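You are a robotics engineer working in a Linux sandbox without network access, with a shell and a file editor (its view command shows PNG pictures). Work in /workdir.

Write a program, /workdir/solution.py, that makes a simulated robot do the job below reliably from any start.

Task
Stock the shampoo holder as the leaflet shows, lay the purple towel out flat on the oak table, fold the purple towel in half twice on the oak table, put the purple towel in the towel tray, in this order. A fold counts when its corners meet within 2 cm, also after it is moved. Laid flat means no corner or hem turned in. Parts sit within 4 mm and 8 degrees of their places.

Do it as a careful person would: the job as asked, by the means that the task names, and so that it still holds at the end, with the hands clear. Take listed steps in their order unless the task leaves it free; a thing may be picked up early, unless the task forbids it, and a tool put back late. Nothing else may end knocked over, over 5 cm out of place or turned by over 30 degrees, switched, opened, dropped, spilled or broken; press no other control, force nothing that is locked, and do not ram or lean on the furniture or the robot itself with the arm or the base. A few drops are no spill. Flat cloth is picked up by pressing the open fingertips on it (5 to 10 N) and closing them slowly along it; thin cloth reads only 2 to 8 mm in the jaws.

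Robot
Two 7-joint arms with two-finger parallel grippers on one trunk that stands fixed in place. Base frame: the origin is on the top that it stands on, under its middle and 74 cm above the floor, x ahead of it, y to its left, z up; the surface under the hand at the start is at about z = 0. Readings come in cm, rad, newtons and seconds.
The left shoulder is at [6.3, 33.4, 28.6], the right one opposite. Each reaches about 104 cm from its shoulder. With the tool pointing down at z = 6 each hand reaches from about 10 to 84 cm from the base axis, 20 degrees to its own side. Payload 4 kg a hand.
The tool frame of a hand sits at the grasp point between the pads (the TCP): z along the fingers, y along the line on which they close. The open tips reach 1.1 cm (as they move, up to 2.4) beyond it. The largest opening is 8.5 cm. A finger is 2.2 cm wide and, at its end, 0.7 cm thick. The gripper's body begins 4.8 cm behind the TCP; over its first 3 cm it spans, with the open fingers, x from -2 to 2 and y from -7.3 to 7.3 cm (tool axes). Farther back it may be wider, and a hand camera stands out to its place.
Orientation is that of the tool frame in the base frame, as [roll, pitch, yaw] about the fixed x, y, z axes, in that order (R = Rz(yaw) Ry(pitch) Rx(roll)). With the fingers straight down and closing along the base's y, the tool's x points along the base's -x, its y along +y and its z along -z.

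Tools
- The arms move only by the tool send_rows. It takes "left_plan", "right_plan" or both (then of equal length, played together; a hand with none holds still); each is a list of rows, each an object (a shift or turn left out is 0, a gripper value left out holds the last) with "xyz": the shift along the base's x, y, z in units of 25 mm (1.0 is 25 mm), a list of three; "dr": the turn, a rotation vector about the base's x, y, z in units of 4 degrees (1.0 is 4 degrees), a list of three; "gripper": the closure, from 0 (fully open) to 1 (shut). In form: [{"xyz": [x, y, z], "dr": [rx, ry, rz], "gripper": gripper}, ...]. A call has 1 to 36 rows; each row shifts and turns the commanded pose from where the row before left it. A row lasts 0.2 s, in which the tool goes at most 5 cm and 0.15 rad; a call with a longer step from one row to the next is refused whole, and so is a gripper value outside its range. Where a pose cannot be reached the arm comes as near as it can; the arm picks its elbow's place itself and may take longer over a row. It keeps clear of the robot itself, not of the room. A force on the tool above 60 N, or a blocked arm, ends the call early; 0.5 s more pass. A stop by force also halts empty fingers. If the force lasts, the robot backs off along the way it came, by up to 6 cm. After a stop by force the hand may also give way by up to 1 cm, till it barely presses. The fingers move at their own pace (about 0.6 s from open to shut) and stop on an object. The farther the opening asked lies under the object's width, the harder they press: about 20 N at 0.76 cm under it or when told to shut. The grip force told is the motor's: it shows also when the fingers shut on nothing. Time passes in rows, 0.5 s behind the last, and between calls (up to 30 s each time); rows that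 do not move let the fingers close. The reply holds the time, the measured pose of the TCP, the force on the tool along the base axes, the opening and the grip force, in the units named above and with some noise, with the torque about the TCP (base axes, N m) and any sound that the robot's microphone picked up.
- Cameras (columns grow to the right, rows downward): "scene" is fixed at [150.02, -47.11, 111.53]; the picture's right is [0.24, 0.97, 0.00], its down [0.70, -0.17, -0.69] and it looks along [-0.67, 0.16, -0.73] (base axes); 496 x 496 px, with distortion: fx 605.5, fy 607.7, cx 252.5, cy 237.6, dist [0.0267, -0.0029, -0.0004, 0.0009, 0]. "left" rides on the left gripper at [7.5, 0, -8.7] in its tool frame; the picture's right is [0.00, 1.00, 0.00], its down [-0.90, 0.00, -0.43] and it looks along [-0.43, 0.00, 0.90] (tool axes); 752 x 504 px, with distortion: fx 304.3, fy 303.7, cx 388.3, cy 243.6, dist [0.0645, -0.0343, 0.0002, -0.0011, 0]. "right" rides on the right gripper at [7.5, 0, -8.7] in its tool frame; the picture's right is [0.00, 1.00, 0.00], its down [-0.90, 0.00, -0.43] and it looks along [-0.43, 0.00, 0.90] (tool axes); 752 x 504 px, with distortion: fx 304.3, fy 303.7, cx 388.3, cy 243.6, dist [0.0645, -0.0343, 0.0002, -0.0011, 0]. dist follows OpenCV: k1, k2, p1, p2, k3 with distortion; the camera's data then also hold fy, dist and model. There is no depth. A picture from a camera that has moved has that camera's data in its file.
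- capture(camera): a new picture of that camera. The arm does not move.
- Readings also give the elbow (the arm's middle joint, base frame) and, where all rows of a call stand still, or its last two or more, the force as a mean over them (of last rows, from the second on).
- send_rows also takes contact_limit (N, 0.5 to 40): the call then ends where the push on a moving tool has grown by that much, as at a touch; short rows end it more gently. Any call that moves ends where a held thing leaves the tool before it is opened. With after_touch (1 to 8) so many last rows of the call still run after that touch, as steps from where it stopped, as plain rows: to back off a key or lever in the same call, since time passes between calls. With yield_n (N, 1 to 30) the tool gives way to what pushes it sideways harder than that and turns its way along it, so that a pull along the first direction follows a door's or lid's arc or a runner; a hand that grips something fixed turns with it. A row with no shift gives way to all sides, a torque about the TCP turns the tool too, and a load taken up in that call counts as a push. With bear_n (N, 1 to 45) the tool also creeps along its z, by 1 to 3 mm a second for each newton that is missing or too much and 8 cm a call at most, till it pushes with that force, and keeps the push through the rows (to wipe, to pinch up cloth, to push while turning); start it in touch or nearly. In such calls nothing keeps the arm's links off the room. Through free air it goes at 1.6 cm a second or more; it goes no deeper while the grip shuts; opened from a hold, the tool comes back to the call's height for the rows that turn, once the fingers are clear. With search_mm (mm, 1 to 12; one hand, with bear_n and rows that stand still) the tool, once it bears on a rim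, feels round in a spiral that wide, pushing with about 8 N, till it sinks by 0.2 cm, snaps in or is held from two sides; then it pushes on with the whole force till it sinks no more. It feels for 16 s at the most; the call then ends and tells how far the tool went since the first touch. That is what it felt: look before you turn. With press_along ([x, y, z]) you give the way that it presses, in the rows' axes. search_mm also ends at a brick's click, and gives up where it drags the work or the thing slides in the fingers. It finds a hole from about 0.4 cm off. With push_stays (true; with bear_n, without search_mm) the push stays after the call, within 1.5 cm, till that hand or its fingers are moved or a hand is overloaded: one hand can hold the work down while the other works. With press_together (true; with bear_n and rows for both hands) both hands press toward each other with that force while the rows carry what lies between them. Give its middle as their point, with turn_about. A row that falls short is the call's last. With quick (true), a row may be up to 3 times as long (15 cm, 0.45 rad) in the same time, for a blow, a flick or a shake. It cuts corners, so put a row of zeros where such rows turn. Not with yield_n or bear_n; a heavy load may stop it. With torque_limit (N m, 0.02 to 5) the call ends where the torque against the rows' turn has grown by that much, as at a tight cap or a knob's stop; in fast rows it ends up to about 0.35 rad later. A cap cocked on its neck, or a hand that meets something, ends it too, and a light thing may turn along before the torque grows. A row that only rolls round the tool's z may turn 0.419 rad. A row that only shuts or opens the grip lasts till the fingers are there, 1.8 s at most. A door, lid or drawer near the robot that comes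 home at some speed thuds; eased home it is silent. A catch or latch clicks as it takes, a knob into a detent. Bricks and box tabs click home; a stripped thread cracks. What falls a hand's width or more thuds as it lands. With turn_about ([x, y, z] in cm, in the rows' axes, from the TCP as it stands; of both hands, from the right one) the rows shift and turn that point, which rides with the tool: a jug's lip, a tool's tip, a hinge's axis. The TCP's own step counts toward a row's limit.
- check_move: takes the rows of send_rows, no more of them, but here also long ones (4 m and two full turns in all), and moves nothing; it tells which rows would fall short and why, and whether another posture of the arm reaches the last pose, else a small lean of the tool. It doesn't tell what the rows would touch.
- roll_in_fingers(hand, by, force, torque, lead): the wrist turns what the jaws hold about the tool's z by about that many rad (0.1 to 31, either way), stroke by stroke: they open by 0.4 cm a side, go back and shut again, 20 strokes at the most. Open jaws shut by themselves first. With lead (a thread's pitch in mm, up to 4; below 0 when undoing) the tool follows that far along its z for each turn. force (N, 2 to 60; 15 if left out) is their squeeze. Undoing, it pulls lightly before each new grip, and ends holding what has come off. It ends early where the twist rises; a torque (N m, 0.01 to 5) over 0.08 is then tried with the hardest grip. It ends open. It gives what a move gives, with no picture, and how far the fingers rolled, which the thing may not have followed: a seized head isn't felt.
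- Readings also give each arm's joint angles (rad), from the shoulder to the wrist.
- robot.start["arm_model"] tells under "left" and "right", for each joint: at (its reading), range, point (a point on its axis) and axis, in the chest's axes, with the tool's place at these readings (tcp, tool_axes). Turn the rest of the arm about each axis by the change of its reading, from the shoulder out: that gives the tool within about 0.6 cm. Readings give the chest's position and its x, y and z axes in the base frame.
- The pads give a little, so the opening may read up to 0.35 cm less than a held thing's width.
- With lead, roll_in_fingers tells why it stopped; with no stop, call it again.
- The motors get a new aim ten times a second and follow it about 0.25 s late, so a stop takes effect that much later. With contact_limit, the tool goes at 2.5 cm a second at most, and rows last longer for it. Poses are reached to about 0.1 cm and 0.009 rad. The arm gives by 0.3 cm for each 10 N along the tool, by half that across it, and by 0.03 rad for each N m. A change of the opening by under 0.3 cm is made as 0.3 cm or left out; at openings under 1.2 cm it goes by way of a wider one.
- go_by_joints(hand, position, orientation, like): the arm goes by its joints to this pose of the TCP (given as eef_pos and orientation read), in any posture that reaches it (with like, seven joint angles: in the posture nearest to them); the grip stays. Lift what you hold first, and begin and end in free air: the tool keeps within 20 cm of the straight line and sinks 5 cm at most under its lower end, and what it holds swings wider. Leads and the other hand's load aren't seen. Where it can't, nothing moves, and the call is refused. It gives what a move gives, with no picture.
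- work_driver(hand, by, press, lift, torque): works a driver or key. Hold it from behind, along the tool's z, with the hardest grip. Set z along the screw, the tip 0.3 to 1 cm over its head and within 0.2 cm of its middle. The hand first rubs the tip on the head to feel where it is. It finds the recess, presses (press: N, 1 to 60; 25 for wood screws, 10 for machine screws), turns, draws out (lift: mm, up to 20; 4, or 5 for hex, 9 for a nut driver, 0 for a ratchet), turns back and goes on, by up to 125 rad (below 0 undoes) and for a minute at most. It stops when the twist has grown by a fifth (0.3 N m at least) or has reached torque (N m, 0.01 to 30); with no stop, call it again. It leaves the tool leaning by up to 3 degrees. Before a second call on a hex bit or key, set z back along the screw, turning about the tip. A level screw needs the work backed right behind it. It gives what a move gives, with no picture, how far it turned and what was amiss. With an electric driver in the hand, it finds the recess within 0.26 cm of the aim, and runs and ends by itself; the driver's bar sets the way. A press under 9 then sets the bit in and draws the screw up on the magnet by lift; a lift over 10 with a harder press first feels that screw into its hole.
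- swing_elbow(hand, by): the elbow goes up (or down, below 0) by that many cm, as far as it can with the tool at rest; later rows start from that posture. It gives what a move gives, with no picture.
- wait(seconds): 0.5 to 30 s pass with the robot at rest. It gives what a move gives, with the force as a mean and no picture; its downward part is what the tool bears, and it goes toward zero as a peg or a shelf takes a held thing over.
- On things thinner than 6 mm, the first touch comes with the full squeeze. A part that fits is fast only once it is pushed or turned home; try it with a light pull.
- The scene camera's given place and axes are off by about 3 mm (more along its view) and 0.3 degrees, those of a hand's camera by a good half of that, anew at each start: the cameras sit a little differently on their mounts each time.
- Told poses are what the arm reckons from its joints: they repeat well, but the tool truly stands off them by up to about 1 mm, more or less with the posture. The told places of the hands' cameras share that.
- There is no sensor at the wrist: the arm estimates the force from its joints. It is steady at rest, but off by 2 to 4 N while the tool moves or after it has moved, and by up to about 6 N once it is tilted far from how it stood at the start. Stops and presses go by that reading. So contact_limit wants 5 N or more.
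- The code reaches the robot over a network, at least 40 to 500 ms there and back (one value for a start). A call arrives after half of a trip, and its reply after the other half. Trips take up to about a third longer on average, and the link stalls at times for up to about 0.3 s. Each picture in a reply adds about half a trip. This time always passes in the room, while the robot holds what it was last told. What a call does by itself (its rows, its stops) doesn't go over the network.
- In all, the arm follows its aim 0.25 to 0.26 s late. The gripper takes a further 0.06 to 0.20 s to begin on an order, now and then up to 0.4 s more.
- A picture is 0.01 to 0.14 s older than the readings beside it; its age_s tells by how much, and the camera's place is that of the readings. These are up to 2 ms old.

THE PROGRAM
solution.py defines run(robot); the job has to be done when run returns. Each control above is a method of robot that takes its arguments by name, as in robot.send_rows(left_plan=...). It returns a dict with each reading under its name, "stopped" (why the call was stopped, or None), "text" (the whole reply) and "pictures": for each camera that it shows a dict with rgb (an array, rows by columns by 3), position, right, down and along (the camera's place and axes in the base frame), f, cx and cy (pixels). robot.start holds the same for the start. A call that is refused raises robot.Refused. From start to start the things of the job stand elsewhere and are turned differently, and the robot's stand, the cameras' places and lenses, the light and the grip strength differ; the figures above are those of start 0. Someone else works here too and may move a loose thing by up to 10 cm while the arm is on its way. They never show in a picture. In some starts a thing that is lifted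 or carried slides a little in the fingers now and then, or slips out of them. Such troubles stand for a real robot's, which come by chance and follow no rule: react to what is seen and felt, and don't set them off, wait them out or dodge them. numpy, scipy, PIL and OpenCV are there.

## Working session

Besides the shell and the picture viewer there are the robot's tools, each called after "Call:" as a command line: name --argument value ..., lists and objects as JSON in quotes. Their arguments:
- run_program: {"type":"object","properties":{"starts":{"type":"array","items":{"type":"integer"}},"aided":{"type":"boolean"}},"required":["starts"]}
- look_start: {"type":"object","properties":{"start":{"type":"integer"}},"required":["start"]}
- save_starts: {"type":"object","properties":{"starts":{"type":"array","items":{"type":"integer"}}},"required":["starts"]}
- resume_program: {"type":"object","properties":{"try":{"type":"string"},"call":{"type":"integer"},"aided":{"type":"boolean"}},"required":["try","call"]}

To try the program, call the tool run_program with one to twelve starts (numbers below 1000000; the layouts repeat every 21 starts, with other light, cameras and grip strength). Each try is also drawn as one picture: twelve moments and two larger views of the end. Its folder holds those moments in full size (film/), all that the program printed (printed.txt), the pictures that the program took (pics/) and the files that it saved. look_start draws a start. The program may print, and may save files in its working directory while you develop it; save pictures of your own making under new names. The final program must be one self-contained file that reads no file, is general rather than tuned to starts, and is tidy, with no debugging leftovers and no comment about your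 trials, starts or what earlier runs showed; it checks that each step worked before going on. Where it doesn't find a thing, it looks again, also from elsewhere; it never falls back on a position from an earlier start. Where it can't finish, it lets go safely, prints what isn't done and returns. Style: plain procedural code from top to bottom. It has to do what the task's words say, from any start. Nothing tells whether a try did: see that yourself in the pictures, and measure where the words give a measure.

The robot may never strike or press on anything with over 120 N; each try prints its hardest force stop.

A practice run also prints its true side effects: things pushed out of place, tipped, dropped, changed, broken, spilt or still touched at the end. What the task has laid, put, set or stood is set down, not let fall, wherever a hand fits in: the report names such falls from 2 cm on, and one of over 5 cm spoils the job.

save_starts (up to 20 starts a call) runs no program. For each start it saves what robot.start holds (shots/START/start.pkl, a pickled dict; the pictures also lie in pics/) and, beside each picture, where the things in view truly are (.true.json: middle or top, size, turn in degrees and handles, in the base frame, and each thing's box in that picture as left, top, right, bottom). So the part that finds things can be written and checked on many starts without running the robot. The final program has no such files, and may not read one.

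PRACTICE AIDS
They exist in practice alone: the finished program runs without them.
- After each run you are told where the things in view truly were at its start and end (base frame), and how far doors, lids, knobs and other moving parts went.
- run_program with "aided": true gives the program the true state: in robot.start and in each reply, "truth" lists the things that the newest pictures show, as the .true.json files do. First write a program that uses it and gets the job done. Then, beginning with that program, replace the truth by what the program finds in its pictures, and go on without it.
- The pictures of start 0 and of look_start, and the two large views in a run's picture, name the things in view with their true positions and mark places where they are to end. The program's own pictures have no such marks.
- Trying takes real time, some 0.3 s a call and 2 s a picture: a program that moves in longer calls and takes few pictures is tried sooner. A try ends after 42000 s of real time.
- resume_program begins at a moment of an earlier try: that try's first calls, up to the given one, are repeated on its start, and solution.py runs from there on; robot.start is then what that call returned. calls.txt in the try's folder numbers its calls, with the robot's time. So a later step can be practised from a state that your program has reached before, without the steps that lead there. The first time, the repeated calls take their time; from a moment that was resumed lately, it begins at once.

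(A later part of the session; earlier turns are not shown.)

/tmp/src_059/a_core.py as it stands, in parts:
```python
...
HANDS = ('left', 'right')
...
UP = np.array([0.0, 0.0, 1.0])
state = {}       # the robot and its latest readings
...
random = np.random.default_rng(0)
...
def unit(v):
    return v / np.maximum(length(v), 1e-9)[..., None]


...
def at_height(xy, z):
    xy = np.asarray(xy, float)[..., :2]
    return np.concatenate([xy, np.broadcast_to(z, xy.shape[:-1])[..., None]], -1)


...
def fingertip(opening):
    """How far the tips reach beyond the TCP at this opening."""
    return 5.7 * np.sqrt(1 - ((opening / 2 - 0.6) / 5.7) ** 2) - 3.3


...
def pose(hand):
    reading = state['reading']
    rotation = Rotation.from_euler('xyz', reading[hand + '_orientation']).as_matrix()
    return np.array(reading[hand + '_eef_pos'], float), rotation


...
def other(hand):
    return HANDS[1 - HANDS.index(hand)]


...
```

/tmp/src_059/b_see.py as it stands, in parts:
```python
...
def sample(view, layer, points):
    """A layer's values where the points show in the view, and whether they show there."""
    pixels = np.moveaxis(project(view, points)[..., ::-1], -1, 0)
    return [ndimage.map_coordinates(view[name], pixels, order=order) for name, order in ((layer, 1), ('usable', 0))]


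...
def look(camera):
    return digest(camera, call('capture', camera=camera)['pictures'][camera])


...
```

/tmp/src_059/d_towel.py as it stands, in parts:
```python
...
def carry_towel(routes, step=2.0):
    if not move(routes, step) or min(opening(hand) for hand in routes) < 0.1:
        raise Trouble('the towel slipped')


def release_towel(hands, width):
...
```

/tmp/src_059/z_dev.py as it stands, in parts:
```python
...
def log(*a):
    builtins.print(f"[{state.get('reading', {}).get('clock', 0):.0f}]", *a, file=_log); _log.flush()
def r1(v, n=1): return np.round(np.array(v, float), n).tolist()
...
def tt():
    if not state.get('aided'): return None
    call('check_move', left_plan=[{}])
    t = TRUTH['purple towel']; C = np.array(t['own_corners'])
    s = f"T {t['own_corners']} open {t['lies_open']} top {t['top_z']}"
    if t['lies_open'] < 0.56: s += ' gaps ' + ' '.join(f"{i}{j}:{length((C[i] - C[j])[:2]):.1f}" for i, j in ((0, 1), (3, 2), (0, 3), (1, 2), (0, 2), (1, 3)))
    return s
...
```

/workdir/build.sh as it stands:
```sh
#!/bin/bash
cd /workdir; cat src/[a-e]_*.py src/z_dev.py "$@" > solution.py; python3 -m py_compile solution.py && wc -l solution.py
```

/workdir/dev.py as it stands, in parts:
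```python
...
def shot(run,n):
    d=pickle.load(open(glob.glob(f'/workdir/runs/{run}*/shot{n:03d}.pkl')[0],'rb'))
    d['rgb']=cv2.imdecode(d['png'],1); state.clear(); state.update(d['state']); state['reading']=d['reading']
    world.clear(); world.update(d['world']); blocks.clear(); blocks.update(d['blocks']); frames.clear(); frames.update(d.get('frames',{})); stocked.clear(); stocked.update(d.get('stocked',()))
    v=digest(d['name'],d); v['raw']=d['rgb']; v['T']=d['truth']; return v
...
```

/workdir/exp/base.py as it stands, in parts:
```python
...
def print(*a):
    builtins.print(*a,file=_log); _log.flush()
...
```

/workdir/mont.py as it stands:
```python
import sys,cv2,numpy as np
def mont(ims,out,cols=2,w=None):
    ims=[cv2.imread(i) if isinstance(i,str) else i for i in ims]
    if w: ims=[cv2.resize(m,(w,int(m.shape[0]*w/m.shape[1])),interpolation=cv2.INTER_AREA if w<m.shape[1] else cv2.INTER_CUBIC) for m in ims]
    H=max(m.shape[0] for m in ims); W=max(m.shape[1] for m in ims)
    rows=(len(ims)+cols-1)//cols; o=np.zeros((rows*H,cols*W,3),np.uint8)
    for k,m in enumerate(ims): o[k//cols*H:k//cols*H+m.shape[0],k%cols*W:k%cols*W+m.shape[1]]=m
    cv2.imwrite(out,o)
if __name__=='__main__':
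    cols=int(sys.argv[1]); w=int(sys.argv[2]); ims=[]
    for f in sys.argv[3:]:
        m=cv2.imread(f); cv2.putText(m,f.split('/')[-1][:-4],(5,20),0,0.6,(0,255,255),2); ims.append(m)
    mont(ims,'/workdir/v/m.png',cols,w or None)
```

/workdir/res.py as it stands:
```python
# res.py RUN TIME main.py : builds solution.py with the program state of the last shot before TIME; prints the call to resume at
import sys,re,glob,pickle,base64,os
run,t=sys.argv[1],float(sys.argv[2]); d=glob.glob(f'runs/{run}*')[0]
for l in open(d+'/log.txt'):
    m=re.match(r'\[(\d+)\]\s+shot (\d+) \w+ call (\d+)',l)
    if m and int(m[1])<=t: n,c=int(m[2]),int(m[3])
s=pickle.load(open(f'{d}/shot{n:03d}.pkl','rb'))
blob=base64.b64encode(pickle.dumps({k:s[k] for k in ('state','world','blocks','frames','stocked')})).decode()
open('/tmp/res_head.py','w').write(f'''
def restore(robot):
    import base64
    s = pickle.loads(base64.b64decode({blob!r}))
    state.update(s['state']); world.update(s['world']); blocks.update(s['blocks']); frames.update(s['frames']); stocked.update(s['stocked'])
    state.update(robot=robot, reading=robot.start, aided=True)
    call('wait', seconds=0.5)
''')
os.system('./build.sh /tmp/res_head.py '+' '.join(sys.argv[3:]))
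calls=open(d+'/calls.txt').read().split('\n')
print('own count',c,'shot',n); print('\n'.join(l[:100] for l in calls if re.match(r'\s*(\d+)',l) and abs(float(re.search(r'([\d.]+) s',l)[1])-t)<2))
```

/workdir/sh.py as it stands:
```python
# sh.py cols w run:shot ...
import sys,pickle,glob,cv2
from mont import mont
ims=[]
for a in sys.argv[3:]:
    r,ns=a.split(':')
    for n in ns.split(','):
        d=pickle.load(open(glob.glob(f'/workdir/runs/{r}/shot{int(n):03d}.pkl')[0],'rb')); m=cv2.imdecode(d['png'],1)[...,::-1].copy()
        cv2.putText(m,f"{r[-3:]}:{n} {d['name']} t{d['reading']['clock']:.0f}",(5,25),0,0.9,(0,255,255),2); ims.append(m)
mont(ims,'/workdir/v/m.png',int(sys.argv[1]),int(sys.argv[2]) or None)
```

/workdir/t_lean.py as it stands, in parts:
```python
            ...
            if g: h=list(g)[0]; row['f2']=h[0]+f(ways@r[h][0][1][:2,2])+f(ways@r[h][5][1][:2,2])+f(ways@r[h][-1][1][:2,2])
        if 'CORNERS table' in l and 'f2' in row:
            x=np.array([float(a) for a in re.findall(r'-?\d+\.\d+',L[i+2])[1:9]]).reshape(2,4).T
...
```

View /workdir/v/m.png

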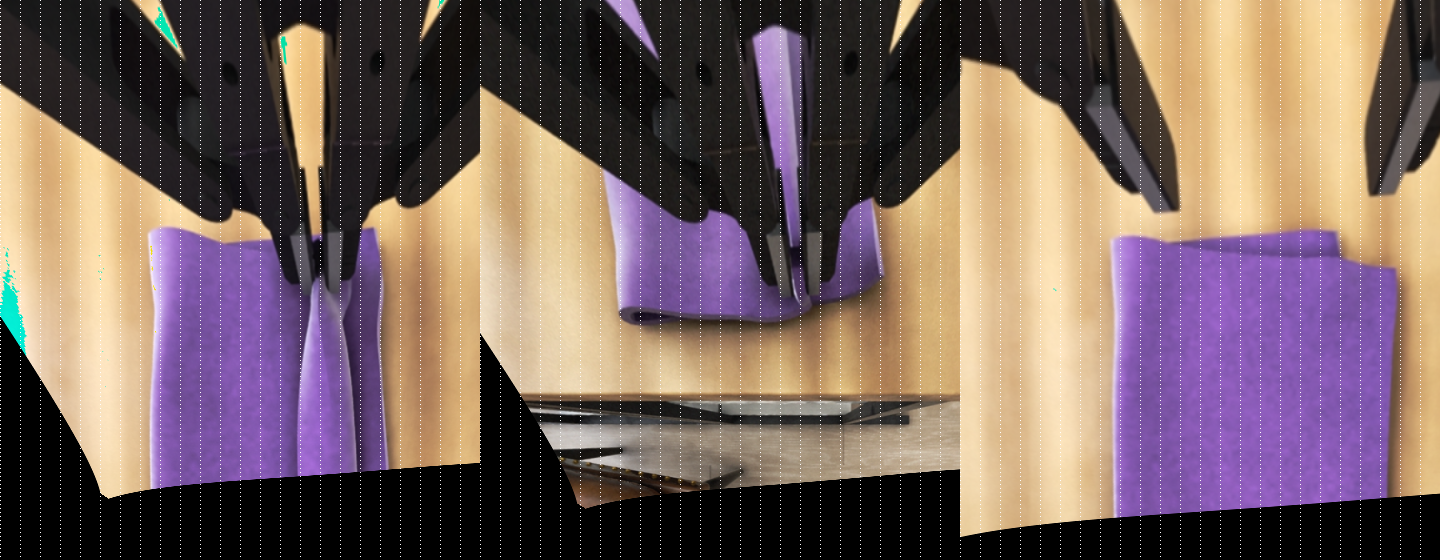

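```bash
cd /workdir; sed -n 1,110p src/b_see.py
```

```text
# ---------------------------------------------------------------- the things of the job

TABLE, TRAY, LEAFLET, HOLDER = (119.0, 73.5), (20.0, 29.0), (42.0, 19.3), (17.4, 13.8)
LEAFLET_TOP = (-4.3, 26.5)
PLATE = 0.8

# In the leaflet's order. Sections are (radius, bottom, top), and the crown is the one best seen from above.
# A grip is (width, height) and a ring (outer radius, top); a part settles upright from the given lean.
# Seats are in the holder's frame, which has its label at -y.
BOTTLE = dict(sections=[(1.85, 0.2, 8.1), (1.37, 8.1, 11.2)], coloured=(2.5, 5.0, 8.0), crown=('pale', 1),
              grip=(3.75, 6.8), ring=(2.4, 3.0), settles=0.05)
PARTS = {
    'shampoo bottle': dict(BOTTLE, colour='teal', seat=(-5.92, 3.58)),
    'rinse bottle': dict(BOTTLE, colour='pink', seat=(0.0, 3.58)),
    'tonic bottle': dict(BOTTLE, colour='green', seat=(5.92, 3.58)),
    'mask tub': dict(sections=[(2.3, 0.1, 3.1), (2.47, 3.1, 3.9)], coloured=(4.0,), crown=('yellow', 1),
                     grip=(4.9, 3.1), ring=(2.9, 2.2), settles=0.4, colour='yellow', seat=(-3.9, -2.88)),
    'scalp brush': dict(sections=[(2.55, 0.74, 1.34), (1.45, 1.34, 4.44)], coloured=(2.0, 4.0), crown=('orange', 0),
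                        grip=(3.0, 3.7), ring=(3.05, 2.2), settles=0.5, colour='orange', seat=(3.9, -2.88)),
}
# Range of hue in degrees and least saturation, in the plane of log(red / green) and log(blue / green).
COLOURS = {'teal': (150, 215, 0.35), 'pink': (-8, 36, 0.25), 'green': (-140, -102, 0.5),
           'yellow': (-101, -80, 0.45), 'orange': (-80, -30, 0.68), 'purple': (31, 90, 0.15)}
SURVEY = [(0.8, 44, 44, -0.55), (0.2, 50, 44, -0.55), (-0.45, 50, 44, -0.55), (-0.45, 46, 38, 0.0), (0.3, 46, 38, 0.0)]
SLIDE = np.eye(6)[:2]
CELL = 0.5
GRID = np.stack(np.meshgrid(np.arange(-50, 110, CELL), np.arange(-100, 100, CELL)), -1)


# ---------------------------------------------------------------- pictures

def ramp(value, middle, width):
    return np.clip(0.5 + (value - middle) / width, 0, 1).astype(np.float32)


def project(view, points):
    """Pixel places of points; those behind the camera or far outside its field land off the picture."""
    x, y, z = np.moveaxis((points - view['position']) @ view['axes'].T, -1, 0)
    x, y = x / np.maximum(z, 1e-3), y / np.maximum(z, 1e-3)
    far = (x * x + y * y > 2.4) | (z < 1)
    x, y = np.where(far, 0, x), np.where(far, 0, y)
    k1, k2, p1, p2, k3 = view['dist']
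    r = x * x + y * y
    gain = 1 + r * (k1 + r * (k2 + r * k3))
    column = view['f'] * (x * gain + 2 * p1 * x * y + p2 * (r + 2 * x * x)) + view['cx']
    row = view['fy'] * (y * gain + p1 * (r + 2 * y * y) + 2 * p2 * x * y) + view['cy']
    return np.where(far[..., None], -50.0, np.stack([column, row], -1))


def sample(view, layer, points):
    """A layer's values where the points show in the view, and whether they show there."""
    pixels = np.moveaxis(project(view, points)[..., ::-1], -1, 0)
    return [ndimage.map_coordinates(view[name], pixels, order=order) for name, order in ((layer, 1), ('usable', 0))]


def blank_out(view, points):
    """Marks the convex outline of some points as unusable."""
    local = (points - view['position']) @ view['axes'].T
    pixels = local[:, :2] / np.maximum(local[:, 2:], 0.3) * view['f'] * 1.015 + (view['cx'], view['cy'])
    cv2.fillConvexPoly(view['usable'], cv2.convexHull(np.clip(pixels, -9999, 9999).astype(np.int32)), 0)


def digest(camera, picture):
    """A picture as a view: the camera's data and one layer, from 0 to 1, for each kind of surface."""
    view = {key: picture[key] for key in ('f', 'cx', 'cy')}
    view.update(camera=camera, fy=picture.get('fy', picture['f']), dist=picture.get('dist', np.zeros(5)),
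                axes=np.array([picture[key] for key in ('right', 'down', 'along')], float))
    view['position'] = np.array(picture['position'], float) + state.get(('mount', camera), np.zeros(3)) @ view['axes']
    rgb = cv2.GaussianBlur(np.asarray(picture['rgb'], np.float32), (0, 0), 0.7) + 6
    red, blue = np.log(rgb[..., 0] / rgb[..., 1]), np.log(rgb[..., 2] / rgb[..., 1])
    light = rgb.max(-1)
    wood = (red > 0.05) & (red < 0.5) & (blue < -0.27) & (blue > -0.6) & (light > 90)
    oak_red, oak_blue, oak_light = [np.median(x[wood]) for x in (red, blue, light)] if wood.sum() > 500 else (0.23, -0.38, 190)
    red = red - np.clip(oak_red + 0.6 * oak_blue, -0.05, 0.12)
    hue, saturation = np.degrees(np.arctan2(blue, red)), np.hypot(red, blue)
    for name, (low, high, least) in COLOURS.items():
        off = abs((hue - (low + high) / 2 + 180) % 360 - 180)
        view[name] = ramp(-off, (low - high) / 2, 8) * ramp(saturation, least, 0.3 * least) * ramp(light, 35, 20)
    view['cloth'] = np.maximum(view['purple'], ramp(-light, -45, 10) * ramp(blue + 0.4 * red, 0.1, 0.2))
    view['dark'] = ramp(-light, -0.55 * oak_light, 0.3 * oak_light) * ramp(-saturation, -0.4, 0.15) * ramp(blue, 0.5 * oak_blue, 0.15)
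    view['pale'] = ramp(light, 0.5 * oak_light, 0.2 * oak_light) * ramp(-saturation, -0.18, 0.08)
    view['oak'] = (ramp(-blue, -0.62 * oak_blue, 0.08) * ramp(red, 0.0, 0.06) * ramp(light, 0.35 * oak_light, 20)
                   * (1 - view['yellow']) * (1 - view['orange']))
    view['thing'] = 1 - view['oak']
    view['light'], view['rgb'] = light / oak_light, rgb
    view['edge'] = np.sqrt(sum(slope ** 2 for slope in np.gradient(np.sqrt(rgb), axis=(0, 1))).sum(-1))
    view['usable'] = np.ones(light.shape, np.float32)
    if camera in HANDS:
        (position, rotation), width = pose(camera), opening(camera)
        tip = fingertip(width) + 0.2
        finger = [(x * across, y, z) for x in (-1, 1) for across, z, sides in
                  ((1.3, tip, (width / 2 - 0.2, width / 2 + 1.0)), (1.7, tip - 4, (width / 2 - 0.3, width / 2 + 2.4)),
                   (2.3, -5.5, (1.0, 7.8))) for y in sides]
        palm = [(x, y, z) for x in (-2.3, 2.3) for y in (-9, 9) for z in (-4.7, -9)]
        for corners in (np.array(finger), np.array(finger) * (1, -1, 1), np.array(palm)):
            blank_out(view, position + corners @ rotation.T)
    return view


def without(view, names):
    """The view with the leaflet's print, the holder's rings or some parts left out."""
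    view = dict(view, usable=view['usable'].copy())
    for name in names:
        if name == 'leaflet':
            blank_out(view, placed(world[name], leaflet_card()))
        for x, y, _, _, _, radius, top in blocks.get(name, []):
            if radius > 0:
                rim = (x, y) + (radius + 0.15) * direction(np.linspace(0, 2 * np.pi, 16, endpoint=False))
```

```bash
cd /workdir; cat > exp/u2.py <<'EOF'

def overshoot(hand, across):
    """How far a held edge will pass the one below it when it is let go, going by the width from that edge to the crease."""
    (position, rotation), steps = pose(hand), np.arange(-15, 9, 0.05)
    starts = (position + fingertip(0.5) * rotation[:, 2] + np.arange(0.4, 3, 0.2)[:, None] * unit(pose(other(hand))[0] - position))[:, :2]
    widths = []
    for cloth, seen in zip(*sample(look(hand), 'cloth', at_height(starts[:, None] + steps[:, None] * across, 1.0))):
        found = np.flatnonzero(ndimage.binary_opening(cloth * seen > 0.5, iterations=5))
        if len(found) and ndimage.binary_erosion(seen, iterations=4)[found[[0, -1]]].all():
            widths.append(np.ptp(steps[found]))
    log('   widths', hand, r1(widths, 2))
    return 25.4 - 2 * np.median(widths[:5]) if widths else None

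def run(robot):
    restore(robot)
    w = unit(np.array([1.0, -0.08]))
    for _ in range(3):
        e = {h: overshoot(h, w) for h in HANDS}
        log('over', e, tt())
        if max(abs(x) for x in e.values()) < 0.4: break
        routes = {}
        for h in HANDS:
            P, R = pose(h); ang = np.linspace(0, np.pi, 9)[1:]
            sh = (1 - np.cos(ang)) / 4 + ang / (2 * np.pi)
            pts = P - (1 - sh)[:, None] * (19.3 * at_height(w, 0.0) + 0.75 * UP) + 9 * np.sin(ang)[:, None] * UP
            old = state.get(('pts', h), pts)
            new = old + e[h] * (np.cos(ang)[:, None] * at_height(w, 0.0) - np.sin(ang)[:, None] * UP)
            state['pts', h] = new
            routes[h] = [(p, R) for p in list(old[6:3:-1]) + list(new[2:])]
        carry_towel(routes)
    release_towel(HANDS, 5.5)
    log('done', tt()); look('right'); look('left')
EOF
python3 res.py 058_start180 476 exp/u2.py | head -1
```

```text
2228 solution.pyException ignored on flushing sys.stdout:
BrokenPipeError: [Errno 32] Broken pipe
```

Call:
resume_program --try "058_start180" --call 245 --aided true

```text
start 180: the program crashed; ended at 483 s after 4 calls; force stops 0; side effects: basin towel is still touched; picture: runs/061_start180/film.png
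truly, at the start (base frame, cm): shampoo holder middle [49.7, -35.6, 1.5], turned -96.0 degrees; small shampoo bottle middle [50.4, -16.1, 5.8], turned -6.0 degrees; small rinse bottle middle [67.3, -37.8, 5.8], turned -93.0 degrees; scalp tonic bottle middle [86.1, -24.5, 5.8], turned 149.0 degrees; small mask tub middle [67.5, -27.4, 2.1], turned 160.0 degrees; scalp brush middle [62.9, -52.2, 2.4], turned -82.0 degrees; purple towel middle [61.7, -3.5, 2.1], its own corners [[64.2, -1.7, 0.3], [71.9, -8.1, 1.2], [70.1, -8.3, 4.8], [45.5, -8.7, 0.7]], 29% lying open; oak table top [49.7, -1.0, 0.0], turned 90.0 degrees; towel tray top [68.0, 35.5, 0.5], turned 90.0 degrees; shampoo holder leaflet middle [28.3, -25.3, 13.3], turned 96.0 degrees; towel tray middle [68.0, 35.5, 1.1], turned 90.0 degrees
truly, at the end (base frame, cm): shampoo holder middle [49.7, -35.6, 1.5], turned -96.0 degrees; small shampoo bottle middle [54.0, -30.1, 6.6], turned -21.0 degrees; small rinse bottle middle [53.2, -36.1, 6.6], turned -48.0 degrees; scalp tonic bottle middle [52.6, -41.9, 6.6], turned -167.0 degrees; small mask tub middle [47.3, -31.5, 2.9], turned 70.0 degrees; scalp brush middle [46.3, -39.3, 3.2], turned 68.0 degrees; purple towel middle [40.3, 33.4, 0.9], its own corners [[48.7, 53.5, 1.5], [44.8, 53.8, 3.5], [41.6, 13.0, 1.2], [44.5, 11.0, 1.1]], 48% lying open; oak table top [49.7, -1.0, 0.0], turned 90.0 degrees; towel tray top [68.0, 35.5, 0.5], turned 90.0 degrees; towel tray middle [68.0, 35.5, 1.1], turned 90.0 degrees; shampoo holder leaflet middle [28.3, -25.3, 13.3], turned 96.0 degrees
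Traceback (most recent call last):
  File "solution.py", line 2216, in run
    if max(abs(x) for x in e.values()) < 0.4: break
       ~~~^^^^^^^^^^^^^^^^^^^^^^^^^^^^
  File "solution.py", line 2216, in <genexpr>
    if max(abs(x) for x in e.values()) < 0.4: break
           ~~~^^^
TypeError: bad operand type for abs(): 'NoneType'
```

```bash
cd /workdir; cut -c1-260 runs/061_start180/log.txt; python3 sh.py 3 620 061_start180:57,59,61,58,60,62
```

```text
[482]    shot 57 left call 244
[482]    widths left []
[482]    shot 58 right call 245
[482]    widths right [11.35, 11.35, 11.3, 11.3, 11.3, 11.3, 11.25, 11.3, 11.25, 11.25, 11.25]
[482] over {'left': None, 'right': np.float64(2.7999999999996774)} T [[48.7, 53.5, 1.5], [44.8, 53.8, 3.5], [41.6, 13.0, 1.2], [44.5, 11.0, 1.1]] open 0.48 top 3.5 gaps 01:3.9 32:3.5 03:42.7 12:40.9 02:41.1 13:42.8Traceback (most recent call last):
  File "/workdir/sh.py", line 8, in <module>
    d=pickle.load(open(glob.glob(f'/workdir/runs/{r}/shot{int(n):03d}.pkl')[0],'rb')); m=cv2.imdecode(d['png'],1)[...,::-1].copy()
                       ~~~~~~~~~~~~~~~~~~~~~~~~~~~~~~~~~~~~~~~~~~~~~~~~~~~~^^^
IndexError: list index out of range
```

```bash
cd /workdir; cat > t_crease.py <<'EOF'
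from dev import *
def overshoot(hand, across, view):
    (position, rotation), steps = pose(hand), np.arange(-15, 9, 0.05)
    starts = (position + fingertip(0.5) * rotation[:, 2] + np.arange(-1, 3, 0.2)[:, None] * unit(pose(other(hand))[0] - position))[:, :2]
    points = at_height(starts[:, None] + steps[:, None] * across, 1.0)
    for purple, oak in zip(*[sample(view, layer, points)[0] > 0.5 for layer in ('purple', 'oak')]):
        found = np.flatnonzero(ndimage.binary_opening(purple, iterations=4))
        print(r1(steps[found[[0,-1]]],2), r1(np.ptp(steps[found]),2), ndimage.binary_dilation(oak, iterations=10)[found[[0,-1]]])
for n in (57,58):
    v=shot('060_start180',n); print(n)
    overshoot(v['camera'], unit(np.array([1,-0.08])), v)
EOF
python3 t_crease.py;  python3 sh.py 2 750 060_start180:57,58
```

```text
57
[-8.3, 3.05] 11.35 [ True  True]
[-8.3, 3.05] 11.35 [ True  True]
[-8.3, 3.05] 11.35 [ True  True]
[-8.3, 3.05] 11.35 [ True  True]
[-8.3, 3.05] 11.35 [ True  True]
[-8.3, 3.05] 11.35 [ True  True]
[-8.3, 3.05] 11.35 [ True  True]
[-8.3, 3.05] 11.35 [ True  True]
[-8.25, 3.05] 11.3 [ True  True]
[-8.25, 3.05] 11.3 [ True  True]
[-8.3, 3.05] 11.35 [ True  True]
[-8.3, 3.0] 11.3 [ True  True]
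[-8.3, 2.95] 11.25 [ True  True]
[-8.35, 2.95] 11.3 [ True  True]
[-8.35, 2.95] 11.3 [ True  True]
[-8.4, 2.9] 11.3 [ True  True]
[-8.4, 2.85] 11.25 [ True  True]
[-8.45, 2.8] 11.25 [ True  True]
[-8.45, 2.8] 11.25 [ True  True]
[-8.5, 2.75] 11.25 [ True  True]
58
[-9.05, 2.5] 11.55 [ True  True]
[-9.1, 3.1] 12.2 [ True  True]
[-9.1, 3.45] 12.55 [ True  True]
[-9.05, 3.7] 12.75 [ True  True]
[-9.05, 4.0] 13.05 [ True  True]
[-9.05, 4.15] 13.2 [ True  True]
[-9.05, 4.15] 13.2 [ True  True]
[-9.05, 4.15] 13.2 [ True  True]
[-9.05, 4.1] 13.15 [ True  True]
[-9.0, 4.1] 13.1 [ True  True]
[-9.0, 4.05] 13.05 [ True  True]
[-8.95, 4.05] 13.0 [ True  True]
[-8.95, 4.05] 13.0 [ True  True]
[-8.95, 4.05] 13.0 [ True  True]
[-8.9, 4.0] 12.9 [ True  True]
[-8.9, 4.0] 12.9 [ True  True]
[-8.9, 3.95] 12.85 [ True  True]
[-8.9, 3.95] 12.85 [ True  True]
[-8.95, 3.95] 12.9 [ True  True]
[-8.95, 3.9] 12.85 [ True  True]
```

View /workdir/v/m.png

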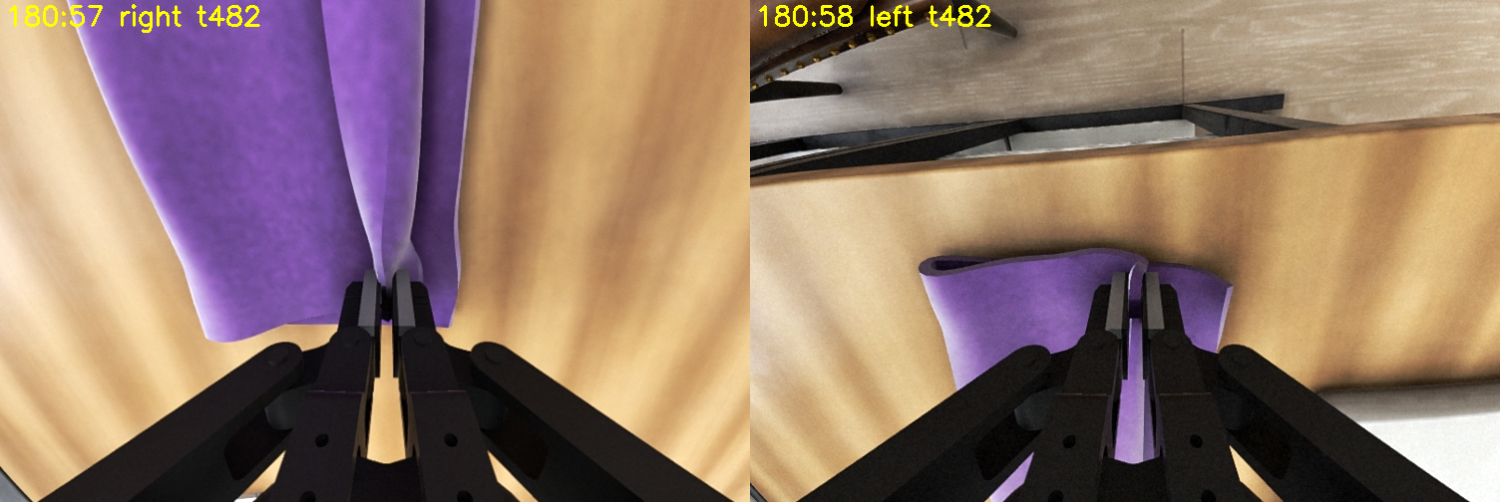

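```bash
cd /workdir; python3 - <<'EOF'
s=open('exp/u2.py').read()
a=s.index('def overshoot'); b=s.index('def run')
s=s[:a]+'''def overshoot(hand, across):
    (position, rotation), steps = pose(hand), np.arange(-15, 9, 0.05)
    starts = position + fingertip(0.5) * rotation[:, 2] + np.arange(-0.5, 2, 0.2)[:, None] * unit(pose(other(hand))[0] - position)
    purple = sample(look(hand), 'purple', at_height(starts[:, None, :2] + steps[:, None] * across, 1.0))[0] > 0.5
    widths = [np.ptp(steps[line]) if line.any() else 0 for line in ndimage.binary_opening(purple, np.ones((1, 9)))]
    log('   widths', hand, r1(widths, 2))
    return 25.4 - 2 * np.percentile(widths, 75)

'''+s[b:]
open('exp/u2.py','w').write(s)
EOF
python3 res.py 058_start180 476 exp/u2.py >/dev/null
```

```text
(no output)
```

Call:
resume_program --try "058_start180" --call 245 --aided true

```text
start 180: the program ran to its end; ended at 507 s after 18 calls; force stops 0; side effects: none; picture: runs/062_start180/film.png
truly, at the start (base frame, cm): shampoo holder middle [49.7, -35.6, 1.5], turned -96.0 degrees; small shampoo bottle middle [50.4, -16.1, 5.8], turned -6.0 degrees; small rinse bottle middle [67.3, -37.8, 5.8], turned -93.0 degrees; scalp tonic bottle middle [86.1, -24.5, 5.8], turned 149.0 degrees; small mask tub middle [67.5, -27.4, 2.1], turned 160.0 degrees; scalp brush middle [62.9, -52.2, 2.4], turned -82.0 degrees; purple towel middle [61.7, -3.5, 2.1], its own corners [[64.2, -1.7, 0.3], [71.9, -8.1, 1.2], [70.1, -8.3, 4.8], [45.5, -8.7, 0.7]], 29% lying open; oak table top [49.7, -1.0, 0.0], turned 90.0 degrees; towel tray top [68.0, 35.5, 0.5], turned 90.0 degrees; shampoo holder leaflet middle [28.3, -25.3, 13.3], turned 96.0 degrees; towel tray middle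 [68.0, 35.5, 1.1], turned 90.0 degrees
truly, at the end (base frame, cm): shampoo holder middle [49.7, -35.6, 1.5], turned -96.0 degrees; small shampoo bottle middle [54.0, -30.1, 6.6], turned -21.0 degrees; small rinse bottle middle [53.2, -36.1, 6.6], turned -48.0 degrees; scalp tonic bottle middle [52.6, -41.9, 6.6], turned -167.0 degrees; small mask tub middle [47.3, -31.5, 2.9], turned 70.0 degrees; scalp brush middle [46.3, -39.3, 3.2], turned 68.0 degrees; purple towel middle [40.7, 34.3, 0.7], its own corners [[50.0, 54.1, 0.5], [50.6, 54.8, 0.9], [42.0, 12.7, 2.0], [42.3, 12.1, 1.1]], 50% lying open; oak table top [49.7, -1.0, 0.0], turned 90.0 degrees; towel tray top [68.0, 35.5, 0.5], turned 90.0 degrees; towel tray middle [68.0, 35.5, 1.1], turned 90.0 degrees; shampoo holder leaflet middle [28.3, -25.3, 13.3], turned 96.0 degrees
```

```bash
cd /workdir; cut -c1-280 runs/062_start180/log.txt
```

```text
[482]    shot 57 left call 244
[482]    widths left [12.65, 12.95, 13.15, 13.2, 13.2, 13.15, 13.15, 13.15, 13.05, 13.05, 12.95, 12.95, 12.95]
[482]    shot 58 right call 245
[482]    widths right [11.35, 11.35, 11.35, 11.35, 11.4, 11.35, 11.35, 11.35, 11.35, 11.35, 11.3, 11.35, 11.3]
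[482] over {'left': np.float64(-0.9000000000003752), 'right': np.float64(2.699999999999676)} T [[48.7, 53.5, 1.5], [44.8, 53.8, 3.5], [41.6, 13.0, 1.2], [44.5, 11.0, 1.1]] open 0.48 top 3.5 gaps 01:3.9 32:3.5 03:42.7 12:40.9 02:41.1 13:42.8
[488]    shot 59 left call 248
[488]    widths left [12.8, 13.1, 13.05, 13.05, 13.05, 13.1, 13.05, 13.05, 13.1, 13.05, 13.1, 13.05, 13.05]
[488]    shot 60 right call 249
[488]    widths right [12.65, 12.65, 12.75, 12.75, 12.75, 12.7, 12.7, 12.75, 12.75, 12.7, 12.7, 12.7, 12.7]
[488] over {'left': np.float64(-0.8000000000003737), 'right': np.float64(-0.1000000000003638)} T [[49.4, 53.6, 1.4], [45.7, 53.7, 3.5], [38.9, 13.2, 1.2], [44.3, 11.6, 1.0]] open 0.49 top 3.5 gaps 01:3.7 32:5.6 03:42.3 12:41.1 02:41.7 13:42.1
[494]    shot 61 left call 252
[494]    widths left [13.15, 13.15, 13.15, 13.15, 13.1, 13.15, 13.15, 13.1, 13.1, 13.1, 13.05, 13.1, 13.1]
[494]    shot 62 right call 253
[494]    widths right [12.7, 12.75, 12.75, 12.75, 12.75, 12.75, 12.7, 12.7, 12.7, 12.7, 12.7, 12.7, 12.65]
[494] over {'left': np.float64(-0.9000000000003752), 'right': np.float64(-0.1000000000003638)} T [[49.7, 53.8, 1.4], [46.4, 53.6, 3.5], [39.1, 13.1, 1.2], [44.5, 12.2, 1.0]] open 0.48 top 3.5 gaps 01:3.3 32:5.5 03:41.9 12:41.2 02:42.1 13:41.4
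[502]    laid [0.51, 0.44] T [[49.8, 54.0, 1.3], [47.3, 53.5, 3.5], [39.2, 13.1, 1.1], [42.4, 11.9, 1.1]] open 0.47 top 3.5 gaps 01:2.5 32:3.4 03:42.7 12:41.2 02:42.3 13:41.9
[506] done T [[50.0, 54.1, 0.5], [50.6, 54.8, 0.9], [42.0, 12.7, 2.0], [42.3, 12.1, 1.1]] open 0.5 top 2.4 gaps 01:0.9 32:0.7 03:42.7 12:43.0 02:42.2 13:43.5
[506]    shot 63 right call 259
[506]    shot 64 left call 260
```

```bash
cd /workdir; cat > exp/u3.py <<'EOF'

def crease_and_edge(hand, across):
    (position, rotation), steps = pose(hand), np.arange(-15, 11, 0.05)
    starts = position + fingertip(0.5) * rotation[:, 2] + np.arange(-0.5, 2, 0.2)[:, None] * unit(pose(other(hand))[0] - position)
    purple = sample(look(hand), 'purple', at_height(starts[:, None, :2] + steps[:, None] * across, 1.0))[0] > 0.5
    ends = sorted((steps[line][[0, -1]] for line in ndimage.binary_opening(purple, np.ones((1, 9))) if line.any()), key=np.ptp)
    return ends[len(ends) * 3 // 4]

def run(robot):
    restore(robot)
    w = unit(np.array([1.0, -0.08])); W = at_height(w, 0.0)
    m = {h: crease_and_edge(h, w) for h in HANDS}
    z0 = {h: pose(h)[0][2] for h in HANDS}
    for k in range(24):
        hh = (0.0, 0.8, 1.6, -0.6)[k % 4]
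        want = {h: random.uniform(12.0, 13.4) for h in HANDS}
        routes = {}
        for h in HANDS:
            (P, R), (C, E) = pose(h), m[h]
            P[2] = z0[h]
            centre, radius = E - want[h], E - 2 * C - want[h]
            back = [P + C * (1 + np.cos(a)) * W - (C + 0.7) * np.sin(a) * UP for a in np.radians([157, 135, 112])]
            fore = [P + (centre - radius * np.cos(a)) * W + (radius + hh) * np.sin(a) * UP for a in np.radians([80, 100, 120, 140, 160, 180])]
            routes[h] = [(p, R) for p in back + fore]
        before = {h: pose(h)[0] @ W for h in HANDS}
        carry_towel(routes)
        n = {h: crease_and_edge(h, w) for h in HANDS}
        log('PASS h', hh, *[f"| {h} was {np.ptp(m[h]):.2f} want {want[h]:.2f} got {np.ptp(n[h]):.2f} err {np.ptp(n[h]) - want[h]:5.2f} M {n[h][1] - 2 * n[h][0]:.1f} drag {n[h][1] + pose(h)[0] @ W - m[h][1] - before[h]:5.1f}" for h in HANDS])
        m = n
    release_towel(HANDS, 5.5)
    log('done', tt())
EOF
python3 res.py 058_start180 476 exp/u3.py >/dev/null
```

```text
(no output)
```

Call:
resume_program --try "058_start180" --call 245 --aided true

```text
start 180: the program ran to its end; ended at 621 s after 78 calls; force stops 0; side effects: none; picture: runs/063_start180/film.png
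truly, at the start (base frame, cm): shampoo holder middle [49.7, -35.6, 1.5], turned -96.0 degrees; small shampoo bottle middle [50.4, -16.1, 5.8], turned -6.0 degrees; small rinse bottle middle [67.3, -37.8, 5.8], turned -93.0 degrees; scalp tonic bottle middle [86.1, -24.5, 5.8], turned 149.0 degrees; small mask tub middle [67.5, -27.4, 2.1], turned 160.0 degrees; scalp brush middle [62.9, -52.2, 2.4], turned -82.0 degrees; purple towel middle [61.7, -3.5, 2.1], its own corners [[64.2, -1.7, 0.3], [71.9, -8.1, 1.2], [70.1, -8.3, 4.8], [45.5, -8.7, 0.7]], 29% lying open; oak table top [49.7, -1.0, 0.0], turned 90.0 degrees; towel tray top [68.0, 35.5, 0.5], turned 90.0 degrees; shampoo holder leaflet middle [28.3, -25.3, 13.3], turned 96.0 degrees; towel tray middle [68.0, 35.5, 1.1], turned 90.0 degrees
truly, at the end (base frame, cm): shampoo holder middle [49.7, -35.6, 1.5], turned -96.0 degrees; small shampoo bottle middle [54.0, -30.1, 6.6], turned -21.0 degrees; small rinse bottle middle [53.2, -36.1, 6.6], turned -48.0 degrees; scalp tonic bottle middle [52.6, -41.9, 6.6], turned -167.0 degrees; small mask tub middle [47.3, -31.5, 2.9], turned 70.0 degrees; scalp brush middle [46.3, -39.3, 3.2], turned 68.0 degrees; purple towel middle [39.7, 34.7, 0.7], its own corners [[47.3, 56.3, 0.9], [47.2, 55.4, 1.5], [43.4, 12.5, 1.4], [44.1, 13.1, 1.1]], 52% lying open; oak table top [49.7, -1.0, 0.0], turned 90.0 degrees; towel tray top [68.0, 35.5, 0.5], turned 90.0 degrees; towel tray middle [68.0, 35.5, 1.1], turned 90.0 degrees; shampoo holder leaflet middle [28.3, -25.3, 13.3], turned 96.0 degrees
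```

```bash
cd /workdir; grep -v shot runs/063_start180/log.txt | cut -c1-280
```

```text
[487] PASS h 0.0 | left was 13.15 want 12.89 got 12.95 err  0.06 M 22.1 drag   0.2 | right was 11.35 want 12.38 got 11.65 err -0.73 M 18.8 drag  -0.5
[493] PASS h 0.8 | left was 12.95 want 12.06 got 10.35 err -1.71 M 20.5 drag  -1.8 | right was 11.65 want 12.02 got 11.60 err -0.42 M 18.9 drag  -1.1
[499] PASS h 1.6 | left was 10.35 want 13.14 got 14.55 err  1.41 M 21.7 drag   1.7 | right was 11.60 want 13.28 got 13.30 err  0.02 M 18.9 drag   0.1
[504] PASS h -0.6 | left was 14.55 want 12.85 got 12.75 err -0.10 M 22.0 drag  -0.5 | right was 13.30 want 13.02 got 13.20 err  0.18 M 19.4 drag  -0.1
[510] PASS h 0.0 | left was 12.75 want 12.76 got 12.85 err  0.09 M 22.0 drag   0.2 | right was 13.20 want 13.31 got 13.20 err -0.11 M 19.1 drag   0.0
[515] PASS h 0.8 | left was 12.85 want 13.14 got 12.95 err -0.19 M 22.3 drag  -0.6 | right was 13.20 want 12.00 got 12.85 err  0.85 M 20.3 drag   0.4
[521] PASS h 1.6 | left was 12.95 want 13.20 got 12.30 err -0.90 M 19.8 drag   0.7 | right was 12.85 want 12.05 got 11.80 err -0.25 M 19.6 drag   0.2
[527] PASS h -0.6 | left was 12.30 want 13.02 got 13.55 err  0.53 M 21.5 drag  -0.6 | right was 11.80 want 12.25 got 12.85 err  0.60 M 21.8 drag  -1.0
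[532] PASS h 0.0 | left was 13.55 want 13.21 got 12.95 err -0.26 M 21.7 drag  -0.7 | right was 12.85 want 12.76 got 12.50 err -0.26 M 20.3 drag   1.0
[538] PASS h 0.8 | left was 12.95 want 12.42 got 12.30 err -0.12 M 21.6 drag  -0.1 | right was 12.50 want 12.59 got 12.65 err  0.06 M 20.3 drag   0.1
[544] PASS h 1.6 | left was 12.30 want 12.04 got 11.40 err -0.64 M 19.9 drag   0.3 | right was 12.65 want 12.17 got 11.70 err -0.47 M 19.4 drag   0.0
[549] PASS h -0.6 | left was 11.40 want 12.94 got 13.05 err  0.11 M 20.1 drag   0.0 | right was 11.70 want 12.91 got 12.95 err  0.04 M 19.4 drag   0.0
[555] PASS h 0.0 | left was 13.05 want 12.86 got 13.00 err  0.14 M 20.2 drag   0.2 | right was 12.95 want 12.54 got 12.85 err  0.31 M 19.5 drag   0.5
[560] PASS h 0.8 | left was 13.00 want 13.40 got 12.95 err -0.45 M 19.3 drag  -0.0 | right was 12.85 want 13.37 got 12.95 err -0.42 M 18.8 drag  -0.2
[566] PASS h 1.6 | left was 12.95 want 12.96 got 12.90 err -0.06 M 19.2 drag  -0.0 | right was 12.95 want 12.91 got 12.95 err  0.04 M 19.0 drag   0.0
[571] PASS h -0.6 | left was 12.90 want 12.96 got 12.95 err -0.01 M 19.2 drag   0.0 | right was 12.95 want 12.54 got 12.95 err  0.41 M 19.6 drag   0.2
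[577] PASS h 0.0 | left was 12.95 want 12.19 got 13.00 err  0.81 M 20.2 drag   0.5 | right was 12.95 want 13.01 got 12.90 err -0.11 M 19.4 drag  -0.1
[582] PASS h 0.8 | left was 13.00 want 12.74 got 12.85 err  0.11 M 20.5 drag  -0.0 | right was 12.90 want 12.43 got 12.95 err  0.52 M 20.1 drag   0.4
[588] PASS h 1.6 | left was 12.85 want 12.68 got 12.75 err  0.07 M 20.5 drag   0.1 | right was 12.95 want 13.25 got 13.00 err -0.25 M 19.7 drag  -0.1
[594] PASS h -0.6 | left was 12.75 want 13.31 got 12.95 err -0.36 M 19.7 drag  -0.0 | right was 13.00 want 12.50 got 12.50 err -0.00 M 21.0 drag  -1.3
[599] PASS h 0.0 | left was 12.95 want 12.80 got 12.90 err  0.10 M 19.9 drag   0.0 | right was 12.50 want 12.45 got 12.60 err  0.15 M 21.6 drag  -0.2
[605] PASS h 0.8 | left was 12.90 want 12.83 got 12.95 err  0.12 M 20.1 drag  -0.0 | right was 12.60 want 12.47 got 12.40 err -0.07 M 21.1 drag   0.3
[610] PASS h 1.6 | left was 12.95 want 12.55 got 12.80 err  0.25 M 20.4 drag   0.2 | right was 12.40 want 13.25 got 12.75 err -0.50 M 20.0 drag   0.1
[616] PASS h -0.6 | left was 12.80 want 12.32 got 12.70 err  0.38 M 21.7 drag  -0.5 | right was 12.75 want 12.87 got 12.80 err -0.07 M 19.4 drag   0.4
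[616]    laid [0.51, 0.44] T [[48.4, 56.0, 1.2], [44.4, 53.7, 3.4], [37.8, 13.2, 1.1], [44.3, 13.2, 1.1]] open 0.51 top 3.4 gaps 01:4.6 32:6.5 03:43.0 12:41.0 02:44.1 13:40.5
[621] done T [[47.3, 56.3, 0.9], [47.2, 55.4, 1.5], [43.4, 12.5, 1.4], [44.1, 13.1, 1.1]] open 0.52 top 2.4 gaps 01:0.9 32:0.9 03:43.3 12:43.1 02:44.0 13:42.4
```

```bash
cd /workdir; for d in runs/059_*; do grep -A2 'CORNERS table' $d/log.txt | grep -v -e '^--' | sed -e 's/shots \[[^]]*\]//' | paste - - - | awk -v d=${d##*start} '{print d, $0}' | sed -e 's/CORNERS table//' -e 's/  */ /g' | cut -c1-230; done | sort -k4 -n
```

```text
203 [654] 	 EST 0.87 u 0.8 1.4 1.1 1.1 v 0.6 0.1 0.9 0.3 support 31 all [64.0, 31.0, 103.0, 82.0]	 TRU 0.95 u 1.1 1.6 1.2 1.1 v 0.7 0.2 1.1 0.4 z 0.3 1.0 1.7 2.2
192 [1232] 	 EST 1.17 u 0.2 1.2 1.1 0.2 v 0.3 0.4 0.6 -0.2 support 24 all [24.0, 78.0, 81.0, 66.0]	 TRU 1.02 u 0.4 1.3 1.3 0.4 v 0.3 0.3 0.3 -0.2 z 0.3 0.9 1.5 2.1
189 [1461] 	 EST 1.20 u 1.2 1.2 1.2 0.3 v -0.3 -0.1 -0.2 0.5 support 14 all [59.0, 27.0, 14.0, 80.0]	 TRU 2.00 u 1.2 1.3 0.3 1.7 v -0.4 -0.2 0.1 -1.3 z 0.3 0.9 1.4 1.7
199 [1030] 	 EST 1.25 u 0.3 1.5 1.2 0.2 v 0.2 0.3 0.5 -0.0 support 33 all [33.0, 59.0, 90.0, 65.0]	 TRU 1.25 u 0.4 1.5 1.4 0.4 v 0.1 0.2 0.4 -0.2 z 0.3 0.8 1.4 2.2
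198 [523] 	 EST 1.29 u 0.8 1.3 1.4 0.3 v 0.1 0.3 -0.2 0.4 support 58 all [85.0, 70.0, 58.0, 70.0]	 TRU 1.21 u 0.7 1.2 1.5 0.4 v -0.0 0.3 -0.2 0.3 z 0.3 0.8 1.5 2.2
198 [1539] 	 EST 1.31 u 0.5 0.9 1.5 0.2 v 0.3 -0.3 0.1 0.4 support 14 all [112.0, 14.0, 90.0, 55.0]	 TRU 1.53 u 0.5 1.5 1.4 0.2 v 0.3 -0.5 0.1 0.3 z 0.4 0.9 1.5 2.1
190 [484] 	 EST 1.39 u 0.5 1.4 1.3 0.2 v 0.8 -0.2 0.9 0.1 support 28 all [69.0, 28.0, 52.0, 53.0]	 TRU 1.58 u 0.5 1.4 1.1 0.3 v 0.7 -0.7 0.5 -0.1 z 0.4 0.9 1.0 2.6
192 [525] 	 EST 1.44 u 0.8 1.1 1.1 -0.3 v -0.2 0.2 0.2 0.5 support 20 all [20.0, 113.0, 48.0, 52.0]	 TRU 1.48 u 0.6 1.2 1.2 -0.2 v -0.5 0.2 0.1 0.4 z 0.3 0.9 1.5 2.0
189 [628] 	 EST 1.45 u 0.4 1.2 1.2 -0.2 v -0.6 0.3 0.4 0.2 support 4 all [4.0, 73.0, 60.0, 43.0]	 TRU 1.50 u 0.6 1.2 1.3 -0.2 v -0.8 0.0 0.1 -0.1 z 0.3 0.7 1.2 2.0
204 [1135] 	 EST 1.49 u 0.1 1.4 1.1 1.2 v 0.5 -0.1 0.9 -0.1 support 29 all [34.0, 29.0, 78.0, 70.0]	 TRU 1.72 u 0.1 1.6 1.3 1.4 v 0.7 -0.2 0.9 -0.2 z 0.3 0.4 1.1 2.5
190 [946] 	 EST 1.50 u 0.4 0.5 1.1 -0.4 v 1.0 0.7 0.1 0.1 support 36 all [54.0, 36.0, 76.0, 48.0]	 TRU 1.53 u 0.3 0.5 1.1 -0.4 v 1.0 0.5 -0.1 0.0 z 0.3 0.9 1.4 2.0
207 [1044] 	 EST 1.52 u 0.2 0.9 1.4 -0.0 v -0.2 0.4 0.5 0.2 support 22 all [22.0, 36.0, 108.0, 53.0]	 TRU 1.43 u 0.5 1.1 1.3 -0.1 v -0.0 0.5 0.6 0.3 z 0.3 0.9 1.4 2.0
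196 [912] 	 EST 1.58 u -0.3 1.3 1.2 0.1 v 0.7 0.6 0.7 0.1 support 18 all [18.0, 37.0, 54.0, 50.0]	 TRU 1.36 u 0.7 1.1 1.3 0.0 v 0.5 0.7 0.5 0.1 z 0.3 0.9 1.6 2.6
190 [1396] 	 EST 1.62 u 0.8 0.3 1.4 0.3 v -0.1 0.8 0.9 -0.2 support 15 all [15.0, 15.0, 132.0, 70.0]	 TRU 1.56 u 0.0 1.2 1.3 0.2 v 0.7 0.2 0.7 -0.4 z 0.3 0.8 1.3 2.2
191 [1509] 	 EST 1.63 u 1.4 1.4 1.0 -0.1 v -0.4 -0.2 0.3 0.3 support 15 all [33.0, 15.0, 108.0, 61.0]	 TRU 1.71 u 1.4 1.6 1.2 -0.1 v -0.4 -0.1 0.2 0.2 z 0.4 1.0 1.5 2.0
189 [1128] 	 EST 1.68 u 1.2 1.1 1.2 -0.3 v -0.5 0.0 0.2 0.3 support 32 all [33.0, 32.0, 44.0, 45.0]	 TRU 1.68 u 1.2 1.1 1.3 -0.3 v -0.7 -0.2 -0.0 0.1 z 0.3 0.8 1.4 2.0
198 [962] 	 EST 1.80 u 0.6 1.3 1.5 0.7 v 0.2 0.3 0.5 -1.1 support 18 all [102.0, 18.0, 134.0, 27.0]	 TRU 1.77 u 0.6 1.4 1.4 0.9 v 0.1 -0.0 0.6 -1.1 z 0.3 0.8 1.6 2.9
204 [552] 	 EST 1.80 u 0.3 1.3 1.4 -0.0 v 0.3 0.2 0.6 -0.6 support 20 all [20.0, 27.0, 81.0, 45.0]	 TRU 1.70 u 0.3 1.6 1.5 0.1 v 0.3 0.3 0.5 -0.6 z 0.3 0.8 1.3 2.4
203 [1335] 	 EST 1.94 u 1.0 1.4 1.3 -0.5 v 0.2 -0.4 0.3 0.0 support 4 all [4.0, 13.0, 99.0, 51.0]	 TRU 1.94 u 1.0 0.9 1.5 -0.5 v -0.6 -0.4 0.3 0.2 z 0.3 0.9 1.3 2.4
207 [1562] 	 EST 1.94 u 0.4 1.5 1.1 0.3 v -0.0 0.6 0.5 -1.0 support 17 all [17.0, 98.0, 62.0, 29.0]	 TRU 1.87 u 0.3 1.4 1.2 0.3 v 0.4 0.6 0.5 -0.9 z 0.3 0.9 1.5 2.4
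201 [572] 	 EST 2.03 u 0.1 1.4 1.3 0.9 v 0.3 -1.2 0.7 -0.3 support 13 all [33.0, 13.0, 91.0, 54.0]	 TRU 1.92 u 0.0 1.1 1.4 0.9 v 0.1 0.4 -1.3 -0.6 z 0.4 0.9 1.0 2.0
207 [771] 	 EST 2.13 u 0.0 0.7 1.2 -0.1 v -0.1 -0.5 -1.2 0.5 support 34 all [72.0, 34.0, 34.0, 81.0]	 TRU 2.10 u 0.2 0.5 1.0 -0.3 v 0.1 -0.3 -1.1 0.6 z 0.5 0.9 1.4 1.9
196 [1224] 	 EST 2.15 u 1.0 1.4 1.0 0.4 v -0.5 -1.4 -0.5 0.5 support 12 all [87.0, 12.0, 27.0, 128.0]	 TRU 2.35 u 1.1 1.2 0.9 0.2 v -0.5 -1.4 -0.5 0.7 z 0.3 0.9 1.4 2.4
191 [554] 	 EST 2.17 u 0.9 0.6 1.5 -0.6 v -0.2 -0.6 -0.6 0.1 support 35 all [96.0, 35.0, 74.0, 41.0]	 TRU 2.31 u 0.8 0.3 1.4 -0.8 v -0.6 -0.7 -0.7 0.0 z 0.4 0.9 1.8 2.5
191 [1020] 	 EST 2.73 u 1.5 1.9 1.2 -0.2 v 0.4 0.3 0.3 -1.5 support 16 all [68.0, 18.0, 90.0, 16.0]	 TRU 2.46 u 0.0 1.5 1.1 0.5 v 0.1 0.4 0.1 -1.8 z 0.3 0.4 1.8 3.0
201 [1256] 	 EST 2.79 u 0.9 1.2 0.9 -0.3 v -0.4 0.7 0.5 -1.7 support 12 all [12.0, 110.0, 68.0, 14.0]	 TRU 2.87 u -0.0 1.2 1.0 -0.2 v -0.6 0.6 0.4 -1.9 z 0.3 0.8 1.4 2.7
```

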